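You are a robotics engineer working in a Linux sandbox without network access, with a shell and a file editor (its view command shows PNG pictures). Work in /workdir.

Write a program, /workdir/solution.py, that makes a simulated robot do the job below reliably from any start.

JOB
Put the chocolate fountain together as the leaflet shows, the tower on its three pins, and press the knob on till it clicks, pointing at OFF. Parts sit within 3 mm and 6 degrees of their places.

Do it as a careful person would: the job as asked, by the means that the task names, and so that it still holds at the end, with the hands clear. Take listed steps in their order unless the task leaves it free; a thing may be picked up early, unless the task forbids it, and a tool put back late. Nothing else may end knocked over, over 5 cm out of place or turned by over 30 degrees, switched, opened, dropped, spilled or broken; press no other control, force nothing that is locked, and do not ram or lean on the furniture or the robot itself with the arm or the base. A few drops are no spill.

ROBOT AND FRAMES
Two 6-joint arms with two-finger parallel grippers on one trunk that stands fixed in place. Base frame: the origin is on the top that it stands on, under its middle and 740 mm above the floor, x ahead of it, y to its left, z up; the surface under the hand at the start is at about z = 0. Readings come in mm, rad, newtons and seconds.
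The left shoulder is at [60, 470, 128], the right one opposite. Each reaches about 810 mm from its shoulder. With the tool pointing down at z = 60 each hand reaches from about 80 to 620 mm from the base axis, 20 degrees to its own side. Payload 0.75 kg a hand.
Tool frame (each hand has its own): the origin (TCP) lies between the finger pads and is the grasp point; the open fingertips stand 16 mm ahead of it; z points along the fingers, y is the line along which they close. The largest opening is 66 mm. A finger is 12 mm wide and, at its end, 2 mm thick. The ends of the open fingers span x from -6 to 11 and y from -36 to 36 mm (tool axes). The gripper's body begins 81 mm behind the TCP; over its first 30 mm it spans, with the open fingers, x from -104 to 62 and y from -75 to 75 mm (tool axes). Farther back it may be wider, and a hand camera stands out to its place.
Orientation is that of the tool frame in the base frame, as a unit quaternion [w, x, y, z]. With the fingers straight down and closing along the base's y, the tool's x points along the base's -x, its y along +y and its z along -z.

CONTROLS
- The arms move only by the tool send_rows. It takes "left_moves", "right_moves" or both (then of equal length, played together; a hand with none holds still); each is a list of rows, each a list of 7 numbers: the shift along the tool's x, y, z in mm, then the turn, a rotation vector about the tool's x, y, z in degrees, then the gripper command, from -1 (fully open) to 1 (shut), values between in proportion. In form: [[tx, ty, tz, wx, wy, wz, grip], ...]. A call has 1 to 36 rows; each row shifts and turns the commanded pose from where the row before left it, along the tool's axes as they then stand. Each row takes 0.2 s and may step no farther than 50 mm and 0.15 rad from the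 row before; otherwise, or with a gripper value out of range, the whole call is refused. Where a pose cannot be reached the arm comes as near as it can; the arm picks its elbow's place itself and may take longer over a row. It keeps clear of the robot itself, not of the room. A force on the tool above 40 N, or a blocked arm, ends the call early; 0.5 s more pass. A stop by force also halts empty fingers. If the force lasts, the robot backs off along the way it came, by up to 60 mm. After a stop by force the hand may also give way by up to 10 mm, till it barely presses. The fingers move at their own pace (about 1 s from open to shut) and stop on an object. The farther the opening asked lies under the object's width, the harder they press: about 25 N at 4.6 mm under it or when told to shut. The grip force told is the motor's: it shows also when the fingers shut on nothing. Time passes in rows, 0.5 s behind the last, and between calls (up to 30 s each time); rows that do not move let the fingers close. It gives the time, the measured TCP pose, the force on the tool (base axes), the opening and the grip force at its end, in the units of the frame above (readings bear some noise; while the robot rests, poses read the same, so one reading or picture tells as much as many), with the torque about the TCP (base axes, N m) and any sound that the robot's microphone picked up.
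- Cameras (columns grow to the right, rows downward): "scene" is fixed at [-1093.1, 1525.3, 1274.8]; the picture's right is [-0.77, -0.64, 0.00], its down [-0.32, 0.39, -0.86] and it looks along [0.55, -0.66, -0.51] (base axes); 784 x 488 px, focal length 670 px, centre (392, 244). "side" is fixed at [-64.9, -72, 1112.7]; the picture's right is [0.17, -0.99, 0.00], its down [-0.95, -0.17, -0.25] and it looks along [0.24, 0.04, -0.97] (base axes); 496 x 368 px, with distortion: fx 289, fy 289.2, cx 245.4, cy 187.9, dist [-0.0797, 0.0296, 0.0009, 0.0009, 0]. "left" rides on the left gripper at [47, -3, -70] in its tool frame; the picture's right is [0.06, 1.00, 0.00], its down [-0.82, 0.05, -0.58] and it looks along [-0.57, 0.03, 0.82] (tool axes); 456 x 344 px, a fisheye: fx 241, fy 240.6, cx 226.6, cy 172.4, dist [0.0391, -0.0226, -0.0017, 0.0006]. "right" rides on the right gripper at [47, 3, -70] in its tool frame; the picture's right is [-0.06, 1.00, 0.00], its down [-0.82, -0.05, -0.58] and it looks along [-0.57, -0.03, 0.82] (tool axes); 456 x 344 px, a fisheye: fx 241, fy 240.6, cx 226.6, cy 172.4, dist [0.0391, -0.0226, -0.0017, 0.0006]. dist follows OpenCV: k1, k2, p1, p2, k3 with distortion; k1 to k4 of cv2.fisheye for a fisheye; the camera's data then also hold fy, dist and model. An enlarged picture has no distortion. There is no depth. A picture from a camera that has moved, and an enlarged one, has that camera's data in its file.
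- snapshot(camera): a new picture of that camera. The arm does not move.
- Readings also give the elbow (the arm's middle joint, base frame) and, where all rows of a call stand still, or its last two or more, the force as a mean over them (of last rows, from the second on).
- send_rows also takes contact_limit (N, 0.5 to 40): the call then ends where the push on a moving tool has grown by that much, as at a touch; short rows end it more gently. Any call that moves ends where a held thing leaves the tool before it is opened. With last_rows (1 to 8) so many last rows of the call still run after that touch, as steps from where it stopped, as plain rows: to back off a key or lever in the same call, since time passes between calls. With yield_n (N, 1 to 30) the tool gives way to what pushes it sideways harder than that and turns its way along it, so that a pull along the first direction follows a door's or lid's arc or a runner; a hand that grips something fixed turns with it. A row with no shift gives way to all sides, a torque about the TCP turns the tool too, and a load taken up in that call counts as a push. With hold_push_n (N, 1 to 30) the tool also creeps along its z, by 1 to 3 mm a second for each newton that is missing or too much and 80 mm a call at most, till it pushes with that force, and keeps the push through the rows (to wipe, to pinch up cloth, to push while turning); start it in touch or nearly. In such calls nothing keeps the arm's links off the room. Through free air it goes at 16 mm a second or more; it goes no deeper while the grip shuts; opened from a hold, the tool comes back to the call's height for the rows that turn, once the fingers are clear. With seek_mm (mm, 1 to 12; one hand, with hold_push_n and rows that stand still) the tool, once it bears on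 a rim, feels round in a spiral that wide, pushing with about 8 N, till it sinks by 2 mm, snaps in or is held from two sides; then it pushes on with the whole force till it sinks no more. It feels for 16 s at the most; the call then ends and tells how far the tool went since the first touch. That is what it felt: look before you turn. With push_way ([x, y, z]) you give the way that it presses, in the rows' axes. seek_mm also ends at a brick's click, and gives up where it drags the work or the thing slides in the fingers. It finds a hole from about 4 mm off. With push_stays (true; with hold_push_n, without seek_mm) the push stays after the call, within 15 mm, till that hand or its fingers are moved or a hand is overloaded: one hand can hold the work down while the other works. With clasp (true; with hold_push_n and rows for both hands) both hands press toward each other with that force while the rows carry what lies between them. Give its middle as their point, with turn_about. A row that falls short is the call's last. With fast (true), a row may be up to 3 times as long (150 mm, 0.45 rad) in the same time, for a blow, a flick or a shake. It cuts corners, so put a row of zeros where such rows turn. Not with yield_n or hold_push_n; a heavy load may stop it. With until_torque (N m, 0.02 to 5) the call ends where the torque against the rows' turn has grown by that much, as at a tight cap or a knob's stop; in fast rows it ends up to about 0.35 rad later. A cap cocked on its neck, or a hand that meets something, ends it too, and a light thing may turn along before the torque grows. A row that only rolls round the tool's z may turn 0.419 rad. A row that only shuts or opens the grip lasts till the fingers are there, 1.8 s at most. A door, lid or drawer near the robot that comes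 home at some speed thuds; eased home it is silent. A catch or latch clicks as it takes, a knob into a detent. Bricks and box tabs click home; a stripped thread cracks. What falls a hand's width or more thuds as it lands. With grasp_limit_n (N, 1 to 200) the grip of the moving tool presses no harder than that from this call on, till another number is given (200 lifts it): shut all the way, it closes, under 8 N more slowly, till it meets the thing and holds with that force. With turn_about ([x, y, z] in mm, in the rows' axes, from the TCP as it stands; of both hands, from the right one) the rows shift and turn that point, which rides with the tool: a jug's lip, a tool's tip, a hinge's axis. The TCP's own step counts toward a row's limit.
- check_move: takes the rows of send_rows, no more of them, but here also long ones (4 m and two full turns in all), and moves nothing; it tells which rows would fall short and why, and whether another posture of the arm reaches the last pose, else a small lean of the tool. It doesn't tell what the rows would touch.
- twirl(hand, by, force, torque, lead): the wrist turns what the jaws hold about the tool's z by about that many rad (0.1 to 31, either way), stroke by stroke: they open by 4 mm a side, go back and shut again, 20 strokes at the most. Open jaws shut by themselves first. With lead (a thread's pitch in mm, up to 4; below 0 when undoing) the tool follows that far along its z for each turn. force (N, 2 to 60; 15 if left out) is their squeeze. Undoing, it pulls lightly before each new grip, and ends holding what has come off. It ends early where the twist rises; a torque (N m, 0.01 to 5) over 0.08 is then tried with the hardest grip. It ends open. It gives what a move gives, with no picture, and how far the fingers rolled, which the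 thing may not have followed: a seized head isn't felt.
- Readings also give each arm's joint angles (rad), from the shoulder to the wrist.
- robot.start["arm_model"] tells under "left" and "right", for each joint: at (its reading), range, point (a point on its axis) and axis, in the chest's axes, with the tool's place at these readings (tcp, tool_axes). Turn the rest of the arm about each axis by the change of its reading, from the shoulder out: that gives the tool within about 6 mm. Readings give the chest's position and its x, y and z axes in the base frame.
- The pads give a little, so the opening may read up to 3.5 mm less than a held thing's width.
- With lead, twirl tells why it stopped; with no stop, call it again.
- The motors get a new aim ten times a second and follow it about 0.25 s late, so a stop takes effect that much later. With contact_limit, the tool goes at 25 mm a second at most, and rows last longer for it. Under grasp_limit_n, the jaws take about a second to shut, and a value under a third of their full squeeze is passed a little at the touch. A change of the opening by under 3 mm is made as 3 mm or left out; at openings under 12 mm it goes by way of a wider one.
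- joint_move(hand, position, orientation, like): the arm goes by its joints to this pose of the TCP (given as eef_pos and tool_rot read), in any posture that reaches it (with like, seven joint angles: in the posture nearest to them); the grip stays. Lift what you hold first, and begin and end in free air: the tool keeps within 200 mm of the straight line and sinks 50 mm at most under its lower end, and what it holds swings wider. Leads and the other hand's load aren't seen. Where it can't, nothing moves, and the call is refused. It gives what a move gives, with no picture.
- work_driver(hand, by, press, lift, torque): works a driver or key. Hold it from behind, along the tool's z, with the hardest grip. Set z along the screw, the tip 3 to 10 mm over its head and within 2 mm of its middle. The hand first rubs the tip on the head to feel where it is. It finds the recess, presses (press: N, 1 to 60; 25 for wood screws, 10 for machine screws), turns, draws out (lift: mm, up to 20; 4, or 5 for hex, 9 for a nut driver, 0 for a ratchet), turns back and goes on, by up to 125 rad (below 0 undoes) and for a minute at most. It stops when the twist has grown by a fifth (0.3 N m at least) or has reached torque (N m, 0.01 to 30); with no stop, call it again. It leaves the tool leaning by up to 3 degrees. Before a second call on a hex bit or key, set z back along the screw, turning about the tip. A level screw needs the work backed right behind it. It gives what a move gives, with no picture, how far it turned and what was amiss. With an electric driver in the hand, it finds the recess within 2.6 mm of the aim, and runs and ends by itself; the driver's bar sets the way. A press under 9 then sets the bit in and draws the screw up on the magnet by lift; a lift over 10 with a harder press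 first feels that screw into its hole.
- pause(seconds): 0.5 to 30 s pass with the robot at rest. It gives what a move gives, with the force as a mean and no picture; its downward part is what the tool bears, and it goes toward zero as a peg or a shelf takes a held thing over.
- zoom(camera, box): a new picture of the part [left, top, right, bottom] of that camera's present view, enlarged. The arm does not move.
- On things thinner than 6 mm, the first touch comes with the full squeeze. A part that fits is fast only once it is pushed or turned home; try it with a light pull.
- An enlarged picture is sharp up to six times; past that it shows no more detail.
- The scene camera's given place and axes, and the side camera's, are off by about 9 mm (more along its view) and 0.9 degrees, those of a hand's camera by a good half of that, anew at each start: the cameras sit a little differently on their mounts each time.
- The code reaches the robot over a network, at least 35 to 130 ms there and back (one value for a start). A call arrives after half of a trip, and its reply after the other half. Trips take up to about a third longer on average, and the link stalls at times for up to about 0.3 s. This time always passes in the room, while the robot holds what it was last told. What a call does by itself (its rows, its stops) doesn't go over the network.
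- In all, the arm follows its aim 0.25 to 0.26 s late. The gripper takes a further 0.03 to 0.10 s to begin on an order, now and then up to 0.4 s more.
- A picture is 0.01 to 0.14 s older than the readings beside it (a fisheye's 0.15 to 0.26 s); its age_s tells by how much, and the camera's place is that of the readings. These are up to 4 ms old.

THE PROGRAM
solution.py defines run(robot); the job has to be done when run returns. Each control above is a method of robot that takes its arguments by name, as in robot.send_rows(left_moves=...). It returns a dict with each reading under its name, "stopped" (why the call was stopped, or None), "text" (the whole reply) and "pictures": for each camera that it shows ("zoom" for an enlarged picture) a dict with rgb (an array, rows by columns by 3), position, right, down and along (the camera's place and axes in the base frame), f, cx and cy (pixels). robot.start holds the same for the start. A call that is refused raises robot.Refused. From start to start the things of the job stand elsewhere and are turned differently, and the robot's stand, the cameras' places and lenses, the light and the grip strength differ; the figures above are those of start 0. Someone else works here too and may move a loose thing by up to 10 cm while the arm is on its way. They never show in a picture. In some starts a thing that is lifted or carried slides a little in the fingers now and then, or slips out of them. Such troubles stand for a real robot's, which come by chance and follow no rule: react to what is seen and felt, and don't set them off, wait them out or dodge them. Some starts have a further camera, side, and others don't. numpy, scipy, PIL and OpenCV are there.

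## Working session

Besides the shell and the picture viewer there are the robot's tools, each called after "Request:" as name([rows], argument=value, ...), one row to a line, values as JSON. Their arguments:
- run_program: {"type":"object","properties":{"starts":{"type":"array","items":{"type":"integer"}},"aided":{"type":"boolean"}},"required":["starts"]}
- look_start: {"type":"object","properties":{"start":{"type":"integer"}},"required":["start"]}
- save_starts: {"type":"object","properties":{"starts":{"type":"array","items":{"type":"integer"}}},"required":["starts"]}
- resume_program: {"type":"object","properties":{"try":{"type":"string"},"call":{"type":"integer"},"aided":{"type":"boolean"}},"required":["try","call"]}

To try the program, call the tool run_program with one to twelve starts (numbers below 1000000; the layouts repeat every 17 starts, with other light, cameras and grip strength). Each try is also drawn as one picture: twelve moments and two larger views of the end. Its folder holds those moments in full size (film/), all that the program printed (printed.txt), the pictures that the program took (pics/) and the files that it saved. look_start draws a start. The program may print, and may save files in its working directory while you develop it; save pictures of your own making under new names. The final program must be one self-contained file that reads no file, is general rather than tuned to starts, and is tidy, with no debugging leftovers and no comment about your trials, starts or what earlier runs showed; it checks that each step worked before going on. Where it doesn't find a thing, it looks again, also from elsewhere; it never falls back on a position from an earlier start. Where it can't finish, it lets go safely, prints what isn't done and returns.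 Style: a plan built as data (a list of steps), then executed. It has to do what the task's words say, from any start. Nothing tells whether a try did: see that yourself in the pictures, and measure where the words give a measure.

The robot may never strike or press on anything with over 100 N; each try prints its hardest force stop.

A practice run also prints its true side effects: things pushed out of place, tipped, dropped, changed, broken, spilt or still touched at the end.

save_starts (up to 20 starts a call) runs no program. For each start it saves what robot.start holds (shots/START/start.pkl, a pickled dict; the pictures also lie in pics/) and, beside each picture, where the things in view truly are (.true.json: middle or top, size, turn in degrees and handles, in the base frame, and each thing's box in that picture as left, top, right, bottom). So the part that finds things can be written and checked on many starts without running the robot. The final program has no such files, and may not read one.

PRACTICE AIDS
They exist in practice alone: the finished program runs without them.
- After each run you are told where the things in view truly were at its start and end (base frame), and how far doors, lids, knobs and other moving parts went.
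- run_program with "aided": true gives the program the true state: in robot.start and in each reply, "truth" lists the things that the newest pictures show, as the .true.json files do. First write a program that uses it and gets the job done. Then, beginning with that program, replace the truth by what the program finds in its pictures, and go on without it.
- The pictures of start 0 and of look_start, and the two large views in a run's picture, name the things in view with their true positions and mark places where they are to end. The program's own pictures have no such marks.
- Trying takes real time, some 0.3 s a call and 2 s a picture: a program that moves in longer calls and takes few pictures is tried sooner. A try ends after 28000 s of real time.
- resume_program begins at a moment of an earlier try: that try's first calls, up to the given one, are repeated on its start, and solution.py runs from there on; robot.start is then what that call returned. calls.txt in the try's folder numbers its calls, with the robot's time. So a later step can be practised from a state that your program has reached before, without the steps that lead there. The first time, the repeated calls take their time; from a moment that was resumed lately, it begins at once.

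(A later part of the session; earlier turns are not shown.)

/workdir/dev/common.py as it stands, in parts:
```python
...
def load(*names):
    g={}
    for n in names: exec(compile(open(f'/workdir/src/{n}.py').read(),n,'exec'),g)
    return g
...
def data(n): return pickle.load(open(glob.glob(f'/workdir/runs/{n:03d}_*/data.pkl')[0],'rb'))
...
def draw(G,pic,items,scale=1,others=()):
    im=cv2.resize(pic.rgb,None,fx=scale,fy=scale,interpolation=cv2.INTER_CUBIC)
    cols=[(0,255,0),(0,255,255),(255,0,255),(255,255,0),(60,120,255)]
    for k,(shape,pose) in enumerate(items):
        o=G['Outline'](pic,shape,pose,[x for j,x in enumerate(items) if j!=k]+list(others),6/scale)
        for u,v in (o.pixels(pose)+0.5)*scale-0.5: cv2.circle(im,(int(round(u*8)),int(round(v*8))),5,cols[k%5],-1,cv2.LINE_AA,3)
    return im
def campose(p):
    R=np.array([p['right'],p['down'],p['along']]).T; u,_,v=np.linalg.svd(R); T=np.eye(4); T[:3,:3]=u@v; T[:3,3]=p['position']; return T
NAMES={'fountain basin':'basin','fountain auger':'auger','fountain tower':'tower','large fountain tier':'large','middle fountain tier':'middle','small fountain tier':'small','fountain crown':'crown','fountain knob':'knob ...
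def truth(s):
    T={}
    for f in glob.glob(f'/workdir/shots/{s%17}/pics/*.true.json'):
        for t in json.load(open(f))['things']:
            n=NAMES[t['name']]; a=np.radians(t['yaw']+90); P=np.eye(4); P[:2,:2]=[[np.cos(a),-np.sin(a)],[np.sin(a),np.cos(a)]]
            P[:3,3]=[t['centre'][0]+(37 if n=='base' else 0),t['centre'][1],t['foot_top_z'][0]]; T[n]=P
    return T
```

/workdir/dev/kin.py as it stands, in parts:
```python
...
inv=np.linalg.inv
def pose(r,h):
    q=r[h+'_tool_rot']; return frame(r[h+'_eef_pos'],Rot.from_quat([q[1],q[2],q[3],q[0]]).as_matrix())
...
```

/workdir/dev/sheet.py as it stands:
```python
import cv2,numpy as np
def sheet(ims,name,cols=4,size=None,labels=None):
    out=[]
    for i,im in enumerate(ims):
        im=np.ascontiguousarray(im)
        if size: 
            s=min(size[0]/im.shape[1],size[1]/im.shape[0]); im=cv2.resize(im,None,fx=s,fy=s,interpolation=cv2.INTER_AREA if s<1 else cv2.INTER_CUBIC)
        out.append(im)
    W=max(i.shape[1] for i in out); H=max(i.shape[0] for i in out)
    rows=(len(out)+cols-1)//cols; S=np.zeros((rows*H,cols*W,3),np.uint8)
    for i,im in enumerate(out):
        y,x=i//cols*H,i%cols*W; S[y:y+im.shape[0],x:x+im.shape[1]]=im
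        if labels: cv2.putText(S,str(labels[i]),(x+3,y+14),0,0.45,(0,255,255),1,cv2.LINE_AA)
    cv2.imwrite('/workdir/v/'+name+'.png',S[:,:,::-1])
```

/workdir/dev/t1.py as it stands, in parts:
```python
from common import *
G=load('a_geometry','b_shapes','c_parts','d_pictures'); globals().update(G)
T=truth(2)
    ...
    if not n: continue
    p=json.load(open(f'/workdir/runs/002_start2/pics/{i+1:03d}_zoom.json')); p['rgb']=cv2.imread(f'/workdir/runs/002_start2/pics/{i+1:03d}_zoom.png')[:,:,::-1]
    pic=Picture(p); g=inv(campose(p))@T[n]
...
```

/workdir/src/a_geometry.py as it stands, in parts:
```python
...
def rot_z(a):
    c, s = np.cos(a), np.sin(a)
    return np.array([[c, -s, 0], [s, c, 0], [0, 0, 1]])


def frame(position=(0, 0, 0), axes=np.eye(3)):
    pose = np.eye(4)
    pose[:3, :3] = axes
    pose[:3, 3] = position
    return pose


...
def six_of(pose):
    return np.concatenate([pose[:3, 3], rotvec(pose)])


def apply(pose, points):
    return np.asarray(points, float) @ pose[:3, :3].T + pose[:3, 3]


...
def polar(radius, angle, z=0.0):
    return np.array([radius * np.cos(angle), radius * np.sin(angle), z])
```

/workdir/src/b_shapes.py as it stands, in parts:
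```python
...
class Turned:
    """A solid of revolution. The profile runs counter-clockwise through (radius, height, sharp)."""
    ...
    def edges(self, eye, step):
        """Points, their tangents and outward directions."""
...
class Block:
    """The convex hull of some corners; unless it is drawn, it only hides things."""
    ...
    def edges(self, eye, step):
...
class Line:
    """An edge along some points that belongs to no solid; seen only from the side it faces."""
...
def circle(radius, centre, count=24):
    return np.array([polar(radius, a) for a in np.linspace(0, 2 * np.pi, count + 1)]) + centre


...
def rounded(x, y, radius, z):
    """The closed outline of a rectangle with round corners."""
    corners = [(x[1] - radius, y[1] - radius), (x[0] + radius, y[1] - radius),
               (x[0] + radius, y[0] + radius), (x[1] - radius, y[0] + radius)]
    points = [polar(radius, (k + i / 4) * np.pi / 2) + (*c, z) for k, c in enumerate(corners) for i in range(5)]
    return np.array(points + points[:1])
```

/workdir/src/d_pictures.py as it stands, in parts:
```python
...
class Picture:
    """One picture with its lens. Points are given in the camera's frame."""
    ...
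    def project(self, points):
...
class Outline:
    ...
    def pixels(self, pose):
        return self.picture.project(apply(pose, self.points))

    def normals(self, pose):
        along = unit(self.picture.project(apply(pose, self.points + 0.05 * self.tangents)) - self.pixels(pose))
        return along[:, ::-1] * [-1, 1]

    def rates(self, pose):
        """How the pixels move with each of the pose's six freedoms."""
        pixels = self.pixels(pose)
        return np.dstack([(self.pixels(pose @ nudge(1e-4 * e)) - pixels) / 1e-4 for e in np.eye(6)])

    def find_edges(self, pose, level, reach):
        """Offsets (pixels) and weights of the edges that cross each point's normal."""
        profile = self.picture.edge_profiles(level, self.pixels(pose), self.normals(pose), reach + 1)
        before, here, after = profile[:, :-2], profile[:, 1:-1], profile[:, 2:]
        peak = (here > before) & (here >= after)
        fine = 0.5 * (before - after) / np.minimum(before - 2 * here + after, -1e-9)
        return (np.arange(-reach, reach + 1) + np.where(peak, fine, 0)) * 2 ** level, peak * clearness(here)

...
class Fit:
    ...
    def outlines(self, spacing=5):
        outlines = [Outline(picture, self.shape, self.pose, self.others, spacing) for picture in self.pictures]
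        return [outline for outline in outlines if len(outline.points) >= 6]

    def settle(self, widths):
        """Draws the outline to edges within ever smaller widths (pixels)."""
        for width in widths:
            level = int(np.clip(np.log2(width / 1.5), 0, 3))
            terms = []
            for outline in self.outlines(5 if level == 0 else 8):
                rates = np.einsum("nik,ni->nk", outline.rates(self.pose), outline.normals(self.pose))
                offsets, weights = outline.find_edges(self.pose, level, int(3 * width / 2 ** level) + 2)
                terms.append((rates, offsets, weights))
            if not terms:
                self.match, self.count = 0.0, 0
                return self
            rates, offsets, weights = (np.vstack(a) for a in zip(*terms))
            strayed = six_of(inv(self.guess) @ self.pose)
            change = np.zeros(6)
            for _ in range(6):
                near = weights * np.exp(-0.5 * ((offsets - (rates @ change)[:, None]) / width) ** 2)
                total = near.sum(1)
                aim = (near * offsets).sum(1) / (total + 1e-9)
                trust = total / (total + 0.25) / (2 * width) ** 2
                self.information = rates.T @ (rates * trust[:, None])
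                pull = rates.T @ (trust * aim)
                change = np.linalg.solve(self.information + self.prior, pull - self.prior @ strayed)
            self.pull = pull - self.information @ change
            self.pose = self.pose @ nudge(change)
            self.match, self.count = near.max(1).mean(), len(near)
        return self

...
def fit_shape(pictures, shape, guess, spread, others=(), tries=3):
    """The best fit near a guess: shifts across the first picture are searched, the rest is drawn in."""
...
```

View /workdir/v/a.png

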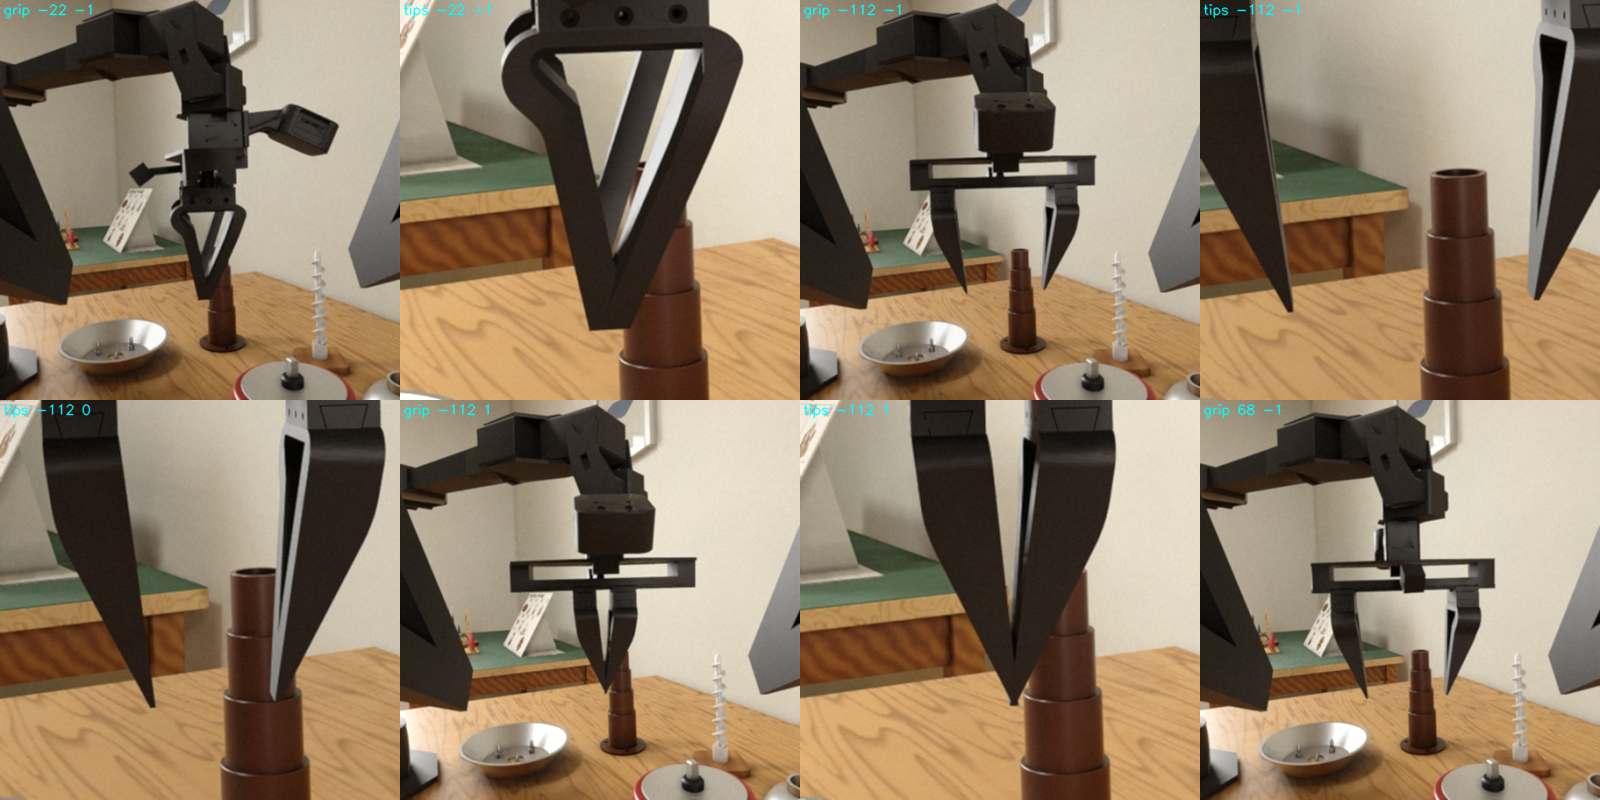

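View /workdir/v/b.png

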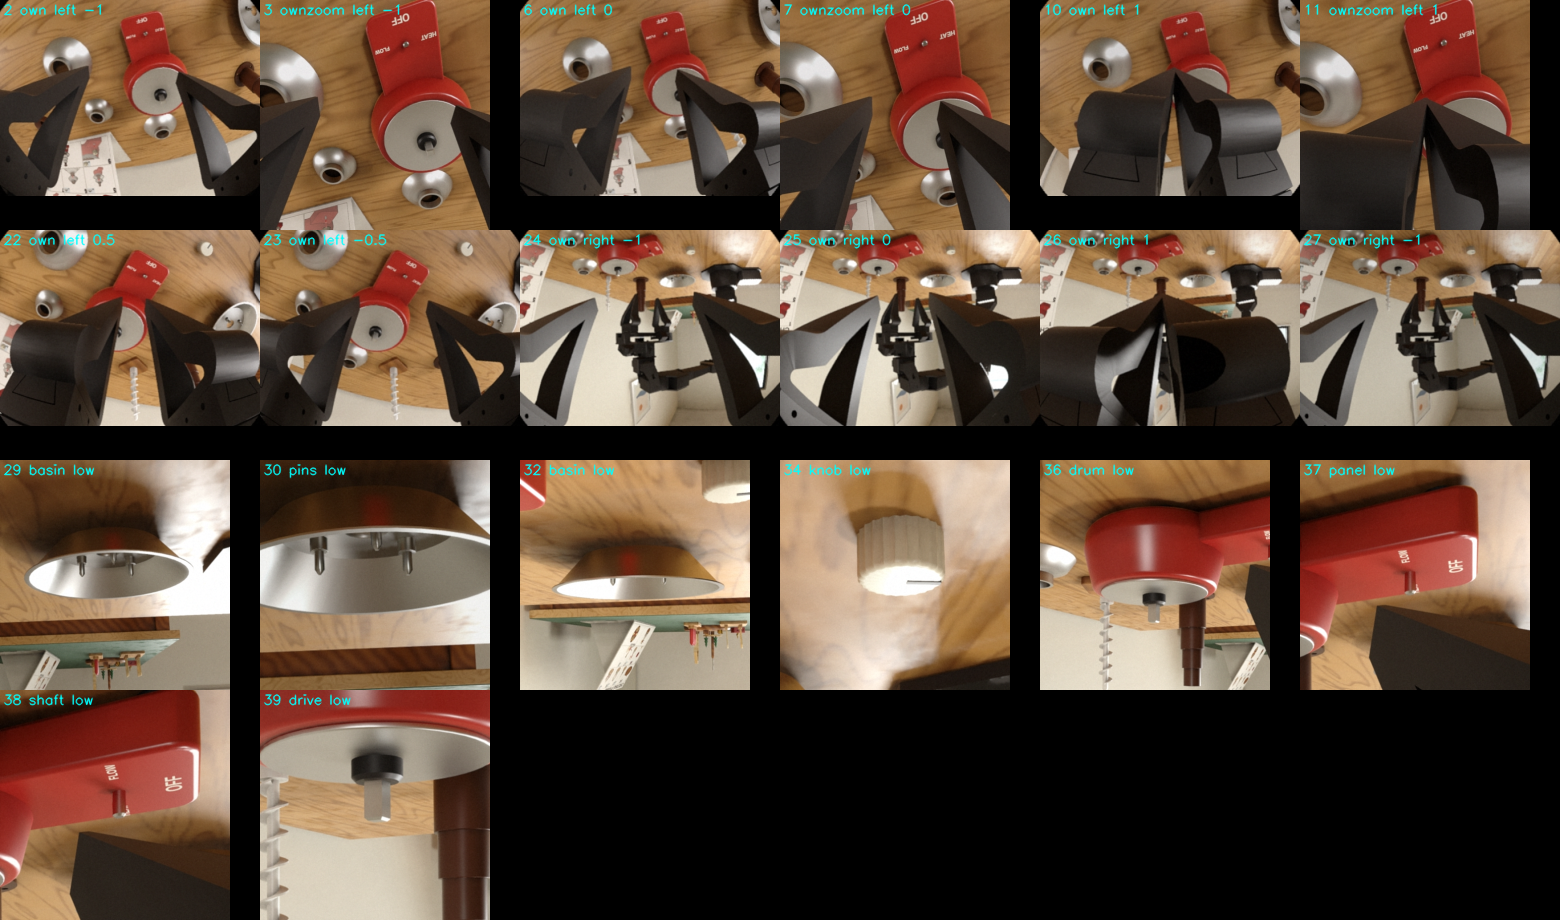

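```bash
cd /workdir/dev; cat > calib.py <<'EOF'
from common import *
from scipy.spatial import cKDTree
G=load('a_geometry','b_shapes','c_parts','d_pictures'); globals().update(G)
def raw(shape,eye,step): return np.vstack([s.edges(eye,step)[0] for s in shape])
def calibrate(build,dims,fixed,views,widths=(4,3,2.2,1.5,1.5,1.1,1.1,1.1,1.1),sig=2.0,verbose=True):
    """views: list of dict(pics, pose, guess, spread, others, [arg])"""
    keys=[k for k in dims if k not in fixed]; K=len(keys); d0=dict(dims)
    B=lambda d,v: build(d,v['arg']) if 'arg' in v else build(d)
    for width in widths:
        H=np.eye(K)/sig**2; g=np.array([d0[k]-dims[k] for k in keys])/sig**2; ms=[]
        for v in views:
            shape=B(dims,v); pert=[B({**dims,k:dims[k]+1e-4},v) for k in keys]
            f=Fit(v['pics'],shape,v['guess'],v['spread'],v.get('others',()),v['pose']).settle([width]); v['pose']=f.pose; ms.append(f.match)
            Js=[];rs=[];ws=[]
            for o in f.outlines():
                eye=inv(f.pose)[:3,3]; step=np.clip(5*norm(eye)/o.picture.f[0],0.8,8)
                n=o.normals(f.pose); px=o.pixels(f.pose)
                J=np.einsum('nik,ni->nk',o.rates(f.pose),n)
                r0=raw(shape,eye,step); idx=cKDTree(r0).query(o.points)[1]; Jd=[]
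                for s in pert:
                    r1=raw(s,eye,step)
                    P=r1[idx] if len(r1)==len(r0) and np.abs(r1-r0).max()<0.01 else r1[cKDTree(r1).query(o.points)[1]]
                    j=((o.picture.project(apply(f.pose,P))-px)*n).sum(1)/1e-4; j[norm(P-o.points,axis=1)>0.01]=0; Jd.append(j)
                off,w=o.find_edges(f.pose,0,int(3*width)+2)
                near=w*np.exp(-0.5*(off/width)**2); tot=near.sum(1)
                Js.append(np.hstack([J,np.array(Jd).T])); rs.append((near*off).sum(1)/(tot+1e-9)); ws.append(tot/(tot+.25)/(2*width)**2)
            if not Js: continue
            J=np.vstack(Js); r=np.concatenate(rs); w=np.concatenate(ws)
            A=J.T@(J*w[:,None]); b=J.T@(w*r); A[:6,:6]+=f.prior; b[:6]-=f.prior@six_of(inv(f.guess)@f.pose)
            S=np.linalg.solve(A[:6,:6],np.column_stack([A[:6,6:],b[:6]]))
            H+=A[6:,6:]-A[6:,:6]@S[:,:-1]; g+=b[6:]-A[6:,:6]@S[:,-1]
        d=np.linalg.solve(H,g)
        for k,x in zip(keys,d): dims[k]+=x
    sd=np.sqrt(np.diag(inv(H)))
    if verbose: print('  match',np.array(ms)); print('  '+', '.join(f'{k}={dims[k]:.2f}({s:.2f})' for k,s in zip(keys,sd)))
    return dims
class D(dict):
    __getattr__=dict.__getitem__
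def tier_b(d):
    d=D(d); s=[(d.R+(d.rc-d.R)*t, d.zn*t+d.b*4*t*(1-t)*(1+d.b2*(t-.5)),0) for t in (.2,.4,.6,.8)]
    return [Turned([(d.R-4,0,0),(d.R,0,1),*s,(d.rc,d.zn,1),(d.rc,d.H,1),(d.ri,d.H,1),(d.ri,d.zi,1)])]
def basin_b(d):
    d=D(d)
    return [Turned([(d.rh,0,1),(d.r0,0,1),(d.R,d.H,1),(d.Ri,d.H,1),(d.rf,d.zf,1),(d.rh,d.zf,1)])]+[Turned([(0,d.zf,0),(d.p1,d.zf,1),(d.p1,d.z1,1),(d.p2,d.z1,0),(d.p2,d.z2,0),(d.p3,d.z3,0),(0,d.z3,0)],polar(d.rp,rad(a))) for a in (0,120,240)]
def tower_b(d):
    d=D(d)
    return [Turned([(d.ri,0,1),(d.R,0,1),(d.R,d.z0,1),(d.r1,d.z0,0),(d.r1,d.z1,1),(d.r2,d.z1,0),(d.r2,d.z2,1),(d.r3,d.z2,0),(d.r3,d.z3,1),(d.r4,d.z3,0),(d.r4,d.H,1),(d.ri,d.H,1)])]+[Line(circle(d.rh,polar(d.rp,rad(a),d.z0))) for a in (0,120,240)]
def crown_b(d):
    d=D(d); return [Turned([(16.5,0,0),(d.r0,0,1),(d.r0,d.z0,0),(d.R,d.H,1),(d.Ri,d.H,1),(d.ri,d.zi,1),(d.ri,12,0),(16.5,12,0)])]
def knob_b(d):
    d=D(d); return [Turned([(0,0,0),(d.r0,0,1),(d.r1,d.H,1),(0,d.H,0)]),Line([(d.x0,d.w,d.H),(d.x1,d.w,d.H),(d.x1,-d.w,d.H),(d.x0,-d.w,d.H),(d.x0,d.w,d.H)])]
def base_b(d):
    d=D(d)
    return [Turned([(0,0,0),(d.a0,0,0),(d.a1,6,0),(d.a2,15,0),(d.a3,30,0),(d.a4,45,0),(d.a5,d.z5,0),(d.a6,d.z6,0),(d.rp,d.z6,0),(d.rp,d.zp,1),(d.rh,d.zp,1),(d.rh,d.zh,1),(d.rh2,d.zh2,0),(0,d.zh2,0)]),
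      Block(np.vstack([box((-d.s,d.s),(-d.s,d.s),(d.zh2,d.zs)),box((-d.s2,d.s2),(-d.s2,d.s2),(d.H,))])),
      Block(np.vstack([rounded((d.x0+k,-40),(-d.w+k,d.w-k),d.rr-k,z) for z,k in ((0,0),(d.zq-1.5,0),(d.zq,1.5))])),
      Turned([(0,d.zq,0),(d.k1,d.zq,0),(d.k1,d.kz,1),(d.k2,d.kz2,0),(0,d.kz2,0)],(d.kx,0,0))]
def auger_b(d):
    d=D(d)
    a=np.linspace(0,1,170); z=d.h0+a*(d.h1-d.h0); ph=d.ph+(z-d.h1)/d.pitch*2*np.pi
    hel=np.column_stack([d.R*np.cos(ph),d.R*np.sin(ph),z])
    return [Turned([(0,0,0),(d.r0,0,1),(d.r0,d.z0,1),(d.rs,d.z0,-1),(d.rs,d.h1,0),(d.rs,d.z1,0),(d.r2,d.H,0),(0,d.H,0)])]+([Line(hel,(0,0,0))] if d.R>0 else [])
def stand_b(d):
    d=D(d); return [Block(np.vstack([rounded((-d.w+k,d.w-k),(-d.w+k,d.w-k),d.rr-k,z) for z,k in ((0,0),(d.H-1,0),(d.H,1))]))]
M=dict(
 large=(tier_b,dict(R=62,H=38,rc=25.5,ri=22,zn=28,zi=26,b=2,b2=0),'R H'),
 middle=(tier_b,dict(R=50,H=34,rc=22.5,ri=19,zn=24,zi=22,b=2,b2=0),'R H'),
 small=(tier_b,dict(R=39,H=30,rc=20,ri=16.5,zn=20,zi=18,b=2,b2=0),'R H'),
 basin=(basin_b,dict(R=86,H=34,Ri=81.5,r0=57,rf=53,zf=3,rh=13,rp=31.5,p1=5,z1=13,p2=3,z2=22,p3=1,z3=26),'R H'),
 tower=(tower_b,dict(R=40,H=166,z0=4,r1=23.5,r2=21,r3=18,r4=15.3,z1=60,z2=98,z3=132,ri=12.5,rp=31.5,rh=3.5),'R H'),
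 crown=(crown_b,dict(R=29,H=28,Ri=27,r0=19,z0=16,ri=12,zi=15),'R H'),
 knob=(knob_b,dict(H=17,r0=14.2,r1=14,x0=-13,x1=-2,w=1),'H'),
 base=(base_b,dict(a0=70,a1=72,a2=72,a3=70,a4=66,a5=63,z5=55,a6=60,z6=58.5,rp=56,zp=60,rh=12,zh=69,rh2=10,zh2=72,s=4.5,s2=3.5,zs=88,H=90,x0=-146,w=36,rr=8,zq=26,k1=3,k2=2,kz=36,kz2=38,kx=-110),'H x0'),
 stand=(stand_b,dict(w=35,rr=8,H=12),'w'),
 auger=(auger_b,dict(r0=10,z0=22,rs=4.5,z1=156,r2=2.5,H=160,R=0,h0=24,h1=145,pitch=18,ph=0),'H R h0 h1 pitch ph'),
)
YAW=dict(basin=rad(-90+0),tower=rad(-90))
def views_of(n):
    T=truth(2)[n]@frame(axes=rot_z(YAW.get(n,0)))
    tags=dict(basin=('basin','pins'),tower=('tower','flange'),base=('drum','drive','panel','shaft'),auger=('auger','augertop','augerfoot'),stand=('augerfoot',)).get(n,(n,))
    V={}
    for r in (5,6):
        for p in data(r)['pics']:
            if p['tag'].split()[0] in tags: V.setdefault(tuple(p['position']),[]).append(p)
    out=[dict(pics=[Picture(p) for p in ps],guess=inv(campose(ps[0]))@T,spread=np.diag([12,12,8,.04,.04,.04])**2) for ps in V.values()]
    i=['basin','auger','tower','large','middle','small','crown','knob',None,'base','stand'].index(n)
    p=json.load(open(f'/workdir/runs/002_start2/pics/{i+1:03d}_zoom.json')); p['rgb']=cv2.imread(f'/workdir/runs/002_start2/pics/{i+1:03d}_zoom.png')[:,:,::-1]
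    out.append(dict(pics=[Picture(p)],guess=inv(campose(p))@T,spread=np.diag([15,15,10,.015,.015,.03])**2))
    return out
if __name__=='__main__':
    ims=[]
    for n in sys.argv[1:]:
        build,dims,fixed=M[n]; V=views_of(n); print(n)
        for v in V: v['pose']=fit_shape(v['pics'],build(dims),v['guess'],v['spread']).pose
        calibrate(build,dims,fixed.split(),V)
        for v in V: v['pose']=fit_shape(v['pics'],build(dims),v['guess'],v['spread']).pose
        calibrate(build,dims,fixed.split(),V)
        for v in V:
            print('   err',six_of(inv(v['guess'])@v['pose'])*[1,1,1,57,57,57])
            for p in v['pics']: ims.append(draw(G,p,[(build(dims),v['pose'])])[:456,(p.size[0]-456)//2:][:,:456])
    pickle.dump(ims,open('/tmp/ims.pkl','wb'))
    sheet(ims,'a',cols=5,size=(330,330))
EOF
python3 calib.py large middle small crown knob
```

```text
large
  match [0.83 0.87 0.82 0.9 ]
  rc=25.46(0.06), ri=21.81(0.06), zn=26.33(0.21), zi=24.31(0.22), b=1.56(0.53), b2=-0.79(1.72)
  match [0.83 0.87 0.82 0.9 ]
  rc=25.46(0.06), ri=21.81(0.06), zn=26.31(0.21), zi=24.28(0.22), b=1.54(0.52), b2=-1.50(1.80)
   err [  7.4  -12.44   2.74  -2.35  -2.39  -0.  ]
   err [  6.04 -12.65   0.16  -1.2   -1.6   -0.  ]
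   err [  6.88 -11.59  -2.04  -0.35  -0.97  -0.  ]
   err [ -5.22  10.09 -10.04   0.52   0.25   0.  ]
middle
  match [0.88 0.8  0.87]
  rc=22.51(0.05), ri=18.81(0.06), zn=22.31(0.16), zi=20.33(0.18), b=1.34(0.49), b2=-0.71(1.76)
  match [0.88 0.8  0.87]
  rc=22.51(0.05), ri=18.81(0.06), zn=22.30(0.16), zi=20.32(0.18), b=1.24(0.47), b2=-1.32(1.83)
   err [ 0.36  4.14 -3.06  0.6   0.7  -0.  ]
   err [-0.45  6.05 -2.73  0.44  1.36 -0.  ]
   err [  4.04 -13.55 -13.31  -0.57  -0.12  -0.  ]
small
  match [0.86 0.8  0.86]
  rc=19.54(0.04), ri=15.86(0.05), zn=18.36(0.14), zi=16.27(0.17), b=1.80(0.39), b2=1.11(1.12)
  match [0.86 0.8  0.86]
  rc=19.54(0.04), ri=15.86(0.05), zn=18.35(0.14), zi=16.26(0.17), b=1.65(0.39), b2=1.68(1.33)
   err [-13.6    6.    -0.62  -0.03   1.79  -0.  ]
   err [-8.7   4.82 -2.22 -0.03  0.93 -0.  ]
   err [ 11.23  -5.74 -12.83  -0.41  -0.5   -0.  ]
crown
  match [0.83 0.65 0.59 0.65]
  Ri=27.10(0.04), r0=19.47(0.07), z0=14.04(0.26), ri=11.92(0.03), zi=15.25(0.11)
  match [0.83 0.64 0.59 0.65]
  Ri=27.10(0.04), r0=19.46(0.07), z0=13.97(0.27), ri=11.92(0.03), zi=15.24(0.11)
   err [-12.66   7.34   3.16   1.19   2.77  -0.  ]
   err [-11.58   7.68   0.23  -0.54   2.32  -0.  ]
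   err [-12.26   5.75  -2.51  -1.19   1.45  -0.  ]
   err [  9.69  -4.29 -13.61  -0.46  -0.37  -0.  ]
knob
  match [0.85 0.63 0.52]
  r0=14.57(0.12), r1=13.98(0.09), x0=-12.78(0.23), x1=-1.64(0.19), w=1.24(0.09)
  match [0.84 0.63 0.53]
  r0=14.56(0.12), r1=13.97(0.09), x0=-12.78(0.23), x1=-1.63(0.19), w=1.25(0.09)
   err [-0.81  1.52  2.96 -2.13 -2.08 -0.53]
   err [-3.18 -5.74 -7.14 -2.75  1.25 -1.59]
   err [-12.79  -4.74   8.36   0.52  -0.38  -3.18]
```

View /workdir/v/a.png

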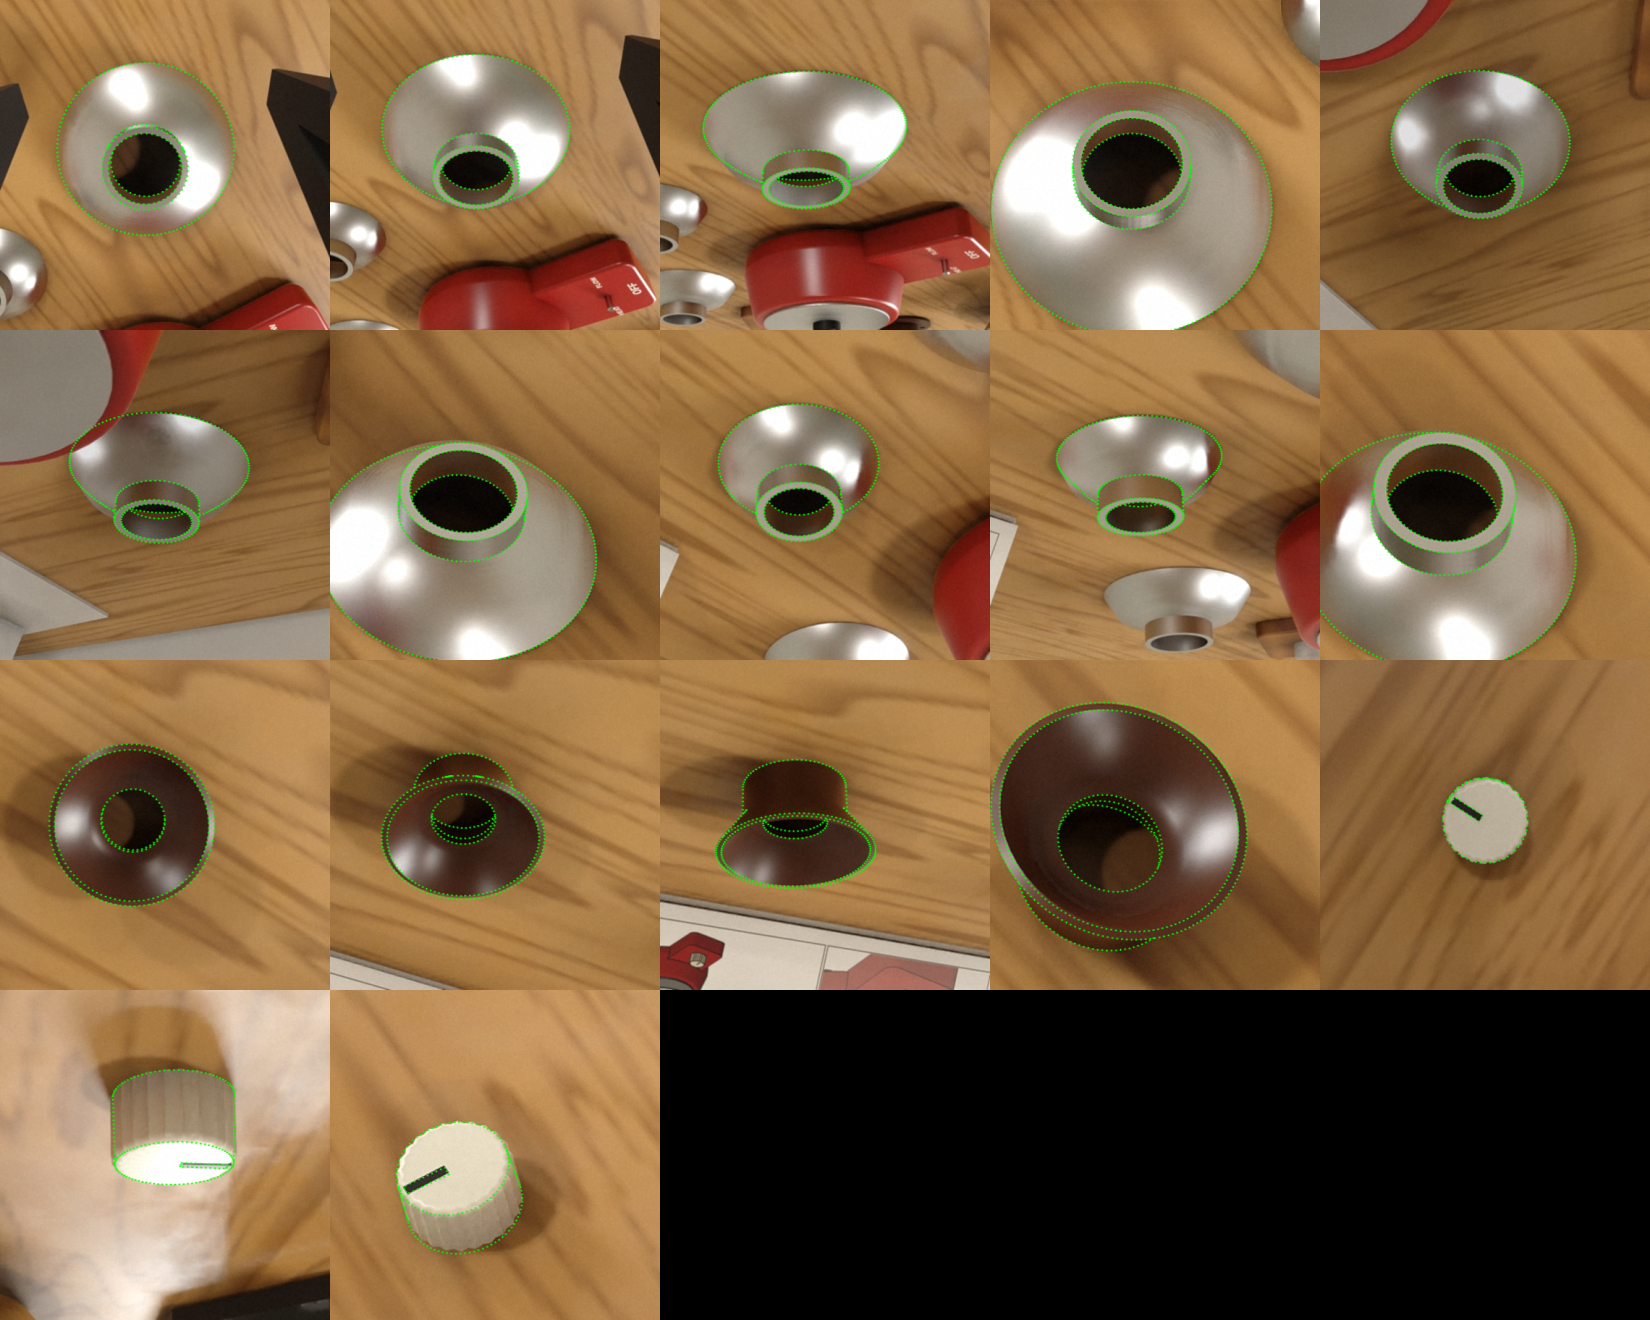

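```bash
cd /workdir/dev; python3 calib.py basin tower base stand auger | grep -v err; python3 -c "
from common import *
ims=pickle.load(open('/tmp/ims.pkl','rb')); print(len(ims))
sheet([ims[i] for i in (1,3,4,7,11,13,14,15,16,19,20,21,22,23,26)],'a',cols=5,size=(330,330))"
```

```text
basin
  match [0.59 0.62 0.67 0.67 0.75]
  Ri=80.98(0.08), r0=53.47(0.22), rf=53.25(0.06), zf=4.42(0.10), rh=12.80(0.05), rp=30.58(0.10), p1=5.30(0.07), z1=14.23(0.20), p2=2.87(0.11), z2=22.17(0.50), p3=0.10(0.68), z3=25.43(0.54)
  match [0.59 0.63 0.68 0.69 0.76]
  Ri=80.97(0.08), r0=53.39(0.22), rf=53.25(0.06), zf=4.42(0.10), rh=12.79(0.05), rp=30.54(0.10), p1=5.61(0.07), z1=14.32(0.19), p2=2.79(0.12), z2=21.51(0.44), p3=-0.66(1.53), z3=24.57(1.38)
tower
  match [0.77 0.79 0.78 0.85]
  z0=3.92(0.11), r1=24.43(0.03), r2=21.45(0.04), r3=18.48(0.06), r4=15.25(0.10), z1=62.39(0.14), z2=100.29(0.18), z3=134.25(0.22), ri=12.35(0.16), rp=31.18(0.14), rh=3.41(0.10)
  match [0.77 0.78 0.78 0.85]
  z0=3.92(0.11), r1=24.43(0.03), r2=21.45(0.04), r3=18.48(0.06), r4=15.26(0.10), z1=62.42(0.14), z2=100.34(0.18), z3=134.31(0.22), ri=12.35(0.16), rp=30.97(0.14), rh=3.44(0.10)
base
  match [0.56 0.84 0.75 0.75 0.6  0.66 0.67 0.46 0.73 0.79]
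  a0=67.09(0.36), a1=71.75(0.16), a2=72.28(0.17), a3=68.98(0.19), a4=65.07(0.20), a5=62.52(0.57), z5=54.85(1.85), a6=61.85(0.21), z6=56.87(0.20), rp=54.65(0.09), zp=60.52(0.11), rh=12.02(0.04), zh=68.96(0.11), rh2=9.82(0.25), zh2=71.15(0.14), s=4.58(0.03), s2=3.61(0.07), zs=87.95(0.40), w=37.83(0.07), rr=11.00(0.26), zq=25.58(0.09), k1=2.58(0.08), k2=1.85(1.84), kz=37.11(0.22), kz2=37.45(0.74), kx=-110.75(0.12)
  match [0.78 0.77 0.76 0.74 0.68 0.68 0.7  0.5  0.73 0.81]
  a0=67.39(0.31), a1=71.64(0.15), a2=72.27(0.16), a3=68.98(0.18), a4=64.97(0.20), a5=62.46(0.53), z5=54.68(1.65), a6=61.91(0.23), z6=56.00(0.20), rp=54.62(0.09), zp=59.79(0.10), rh=12.03(0.04), zh=68.30(0.10), rh2=9.63(0.27), zh2=70.55(0.14), s=4.59(0.03), s2=3.63(0.07), zs=87.21(0.50), w=38.01(0.06), rr=11.65(0.24), zq=25.16(0.08), k1=2.92(0.07), k2=1.87(1.71), kz=36.74(0.21), kz2=37.34(0.70), kx=-112.38(0.10)
stand
  match [0.61 0.6  0.58 0.59]
  rr=8.21(0.13), H=11.81(0.08)
  match [0.61 0.6  0.58 0.6 ]
  rr=8.23(0.13), H=11.81(0.08)
auger
  match [0.82 0.82 0.79 0.75 0.85 0.89]
  r0=10.85(0.08), z0=21.35(0.22), rs=4.34(0.08), z1=155.65(0.36), r2=1.63(0.27)
  match [0.82 0.82 0.79 0.75 0.85 0.89]
  r0=10.85(0.08), z0=21.34(0.22), rs=4.34(0.08), z1=155.63(0.36), r2=1.61(0.27)
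39
```

View /workdir/v/a.png

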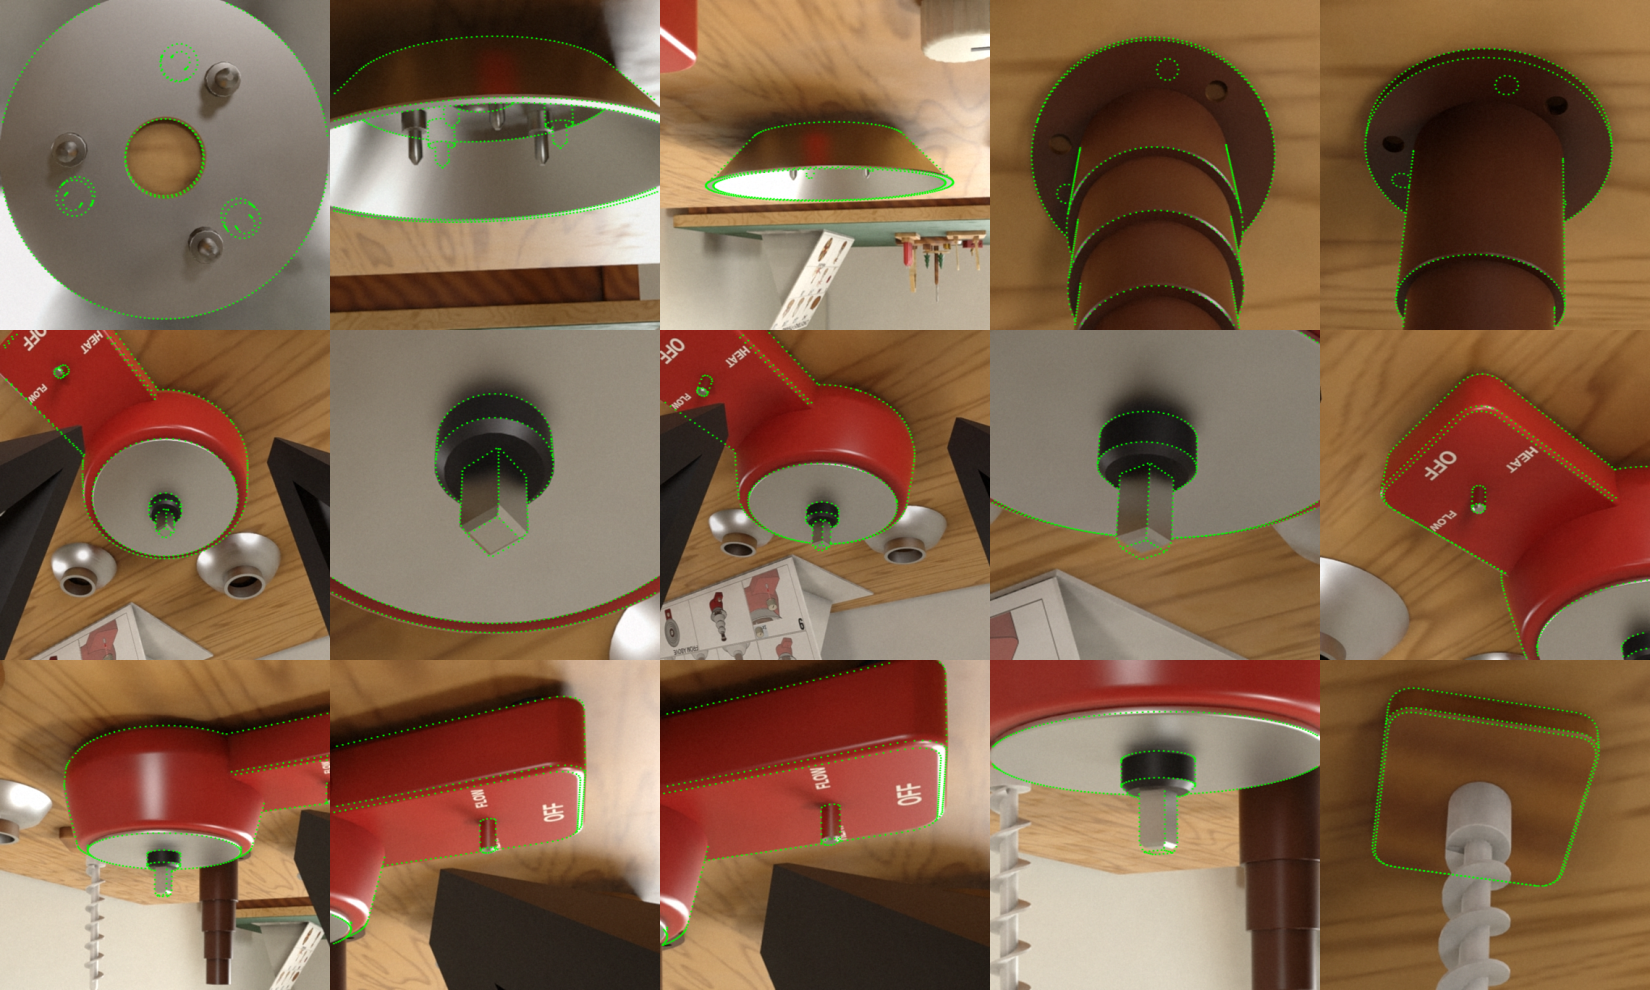

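```bash
cd /workdir/dev; cat > t2.py <<'EOF'
from calib import *
def fingers_b(d,gap):
    d=D(d); out=[]
    for s in (1,-1):
        g=gap/2+d.g0
        out.append(Block(np.vstack([box((d.xa,d.xb),(s*g,s*(g+d.t)),(16,)),box((d.xc,d.xd),(s*(g+d.yi),s*(g+d.yo)),(-22,))])))
        out.append(Block(np.vstack([box((d.xc-.5,d.xd+.5),(s*(g+d.yi-.3),s*(g+d.yo+.5)),(-20,)),box((-32,32),(s*(g+5),s*(g+27)),(-45,-60))]),drawn=False))
    return out
dims=dict(g0=0,xa=-6,xb=6,t=2,xc=-21,xd=16,yi=4,yo=17)
from kin import pose
V=[];P=data(6)['pics']
for i in (1,5,9,13,15,17,19,21):
    p=P[i]; V.append(dict(pics=[Picture(p)],guess=inv(campose(p))@pose(p['read'],'left'),spread=np.diag([10,10,10,.04,.04,.04])**2,arg=p['read']['left_finger_gap']))
for i in (2,6,10,22,23,24,25,26):
    p=P[i]; h=p['cam']; V.append(dict(pics=[Picture(p)],guess=inv(campose(p))@pose(p['read'],h),spread=np.diag([3,3,3,.006,.006,.006])**2,arg=p['read'][h+'_finger_gap']))
for s in range(17):
    d=pickle.load(open(f'../shots/{s}/start.pkl','rb'))
    for h in ('left','right'):
        p=d['pictures'][h]; V.append(dict(pics=[Picture(p)],guess=inv(campose(p))@pose(d,h),spread=np.diag([3,3,3,.006,.006,.006])**2,arg=d[h+'_finger_gap']))
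if __name__=='__main__':
  for it in range(3):
    for v in V: v['pose']=fit_shape(v['pics'],fingers_b(dims,v['arg']),v['guess'],v['spread']).pose
    calibrate(fingers_b,dims,[],V,widths=(8,5,3,2.2,1.5,1.5,1.1) if it<2 else (3,2,1.5,1.1,1.1,1.1),sig=3)
  E=np.array([six_of(inv(v['guess'])@v['pose'])*[1,1,1,57,57,57] for v in V])
  print(E[:16]); print(E[16:].mean(0),E[16:].std(0))
  sheet([draw(G,v['pics'][0],[(fingers_b(dims,v['arg']),v['pose'])]) for v in [V[i] for i in (0,3,5,7,8,9,10,11,13,16,19,22)]],'a',cols=4,size=(400,344))
EOF
python3 t2.py
```

```text
  match [0.54 0.77 0.63 0.88 0.9  0.54 0.88 0.82 0.86 0.51 0.66 0.77 0.84 0.87 0.87 0.4  0.81 0.54 0.47 0.45 0.87 0.84 0.86 0.83 0.48 0.86 0.51 0.87 0.86 0.82 0.84 0.82 0.47 0.9  0.68 0.62 0.81 0.42 0.46
 0.49 0.88 0.87 0.43 0.52 0.53 0.49 0.87 0.5  0.6  0.84]
  g0=-0.29(0.08), xa=-0.20(0.46), xb=10.17(0.45), t=1.07(0.11), xc=-13.72(0.48), xd=17.36(0.45), yi=3.74(0.09), yo=18.29(0.16)
  match [0.78 0.86 0.91 0.8  0.84 0.48 0.79 0.76 0.89 0.82 0.64 0.77 0.86 0.89 0.89 0.53 0.84 0.88 0.85 0.54 0.89 0.87 0.88 0.84 0.82 0.88 0.56 0.87 0.87 0.85 0.87 0.84 0.84 0.9  0.85 0.85 0.82 0.69 0.9
 0.9  0.88 0.88 0.82 0.82 0.87 0.84 0.88 0.85 0.68 0.84]
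  g0=-0.04(0.07), xa=-0.42(0.46), xb=9.82(0.45), t=0.69(0.12), xc=-13.82(0.47), xd=16.83(0.45), yi=3.60(0.09), yo=18.19(0.16)
  match [0.79 0.85 0.95 0.84 0.87 0.54 0.82 0.79 0.89 0.83 0.66 0.77 0.86 0.88 0.88 0.55 0.84 0.88 0.86 0.85 0.9  0.87 0.88 0.84 0.81 0.87 0.73 0.87 0.87 0.85 0.87 0.84 0.84 0.91 0.72 0.62 0.83 0.69 0.89
 0.89 0.89 0.88 0.83 0.8  0.88 0.85 0.88 0.85 0.85 0.64]
  g0=-0.35(0.08), xa=0.03(0.46), xb=10.07(0.45), t=0.77(0.11), xc=-13.44(0.47), xd=17.13(0.45), yi=3.64(0.09), yo=18.19(0.16)
[[ -2.87   4.8   -7.67   2.03  -0.13  -0.34]
 [ -2.31   5.84  -8.09   2.4   -0.33  -0.33]
 [ -5.57  -1.97   7.44  -2.78   1.03  -0.28]
 [-11.27   3.48   5.45   0.36   0.78  -2.03]
 [-13.57   3.13   5.14   0.51   0.16  -1.77]
 [ -3.97   3.68   6.72   0.99  -1.34  -1.18]
 [  7.87  -3.82   5.57  -0.35  -1.07  -2.23]
 [  3.43 -10.27   4.85  -0.73  -0.4   -1.5 ]
 [  0.23   3.19   2.76  -0.04  -0.01   0.07]
 [  0.94   3.     0.89  -0.09   0.     0.04]
 [  0.96   2.48   0.46  -0.01   0.04  -0.1 ]
 [  2.02   2.46  -1.49  -0.06  -0.05  -0.12]
 [  0.62   2.67   2.37   0.03   0.07  -0.  ]
 [  7.46  -4.03  -3.81  -0.     0.1   -0.03]
 [  7.85  -4.03  -4.87   0.02  -0.01  -0.06]
 [  5.24  -3.57   2.08  -0.07  -0.02   0.1 ]]
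[-0.62 -0.78 -1.85  0.01 -0.01  0.  ] [4.32 3.86 3.29 0.16 0.09 0.28]
```

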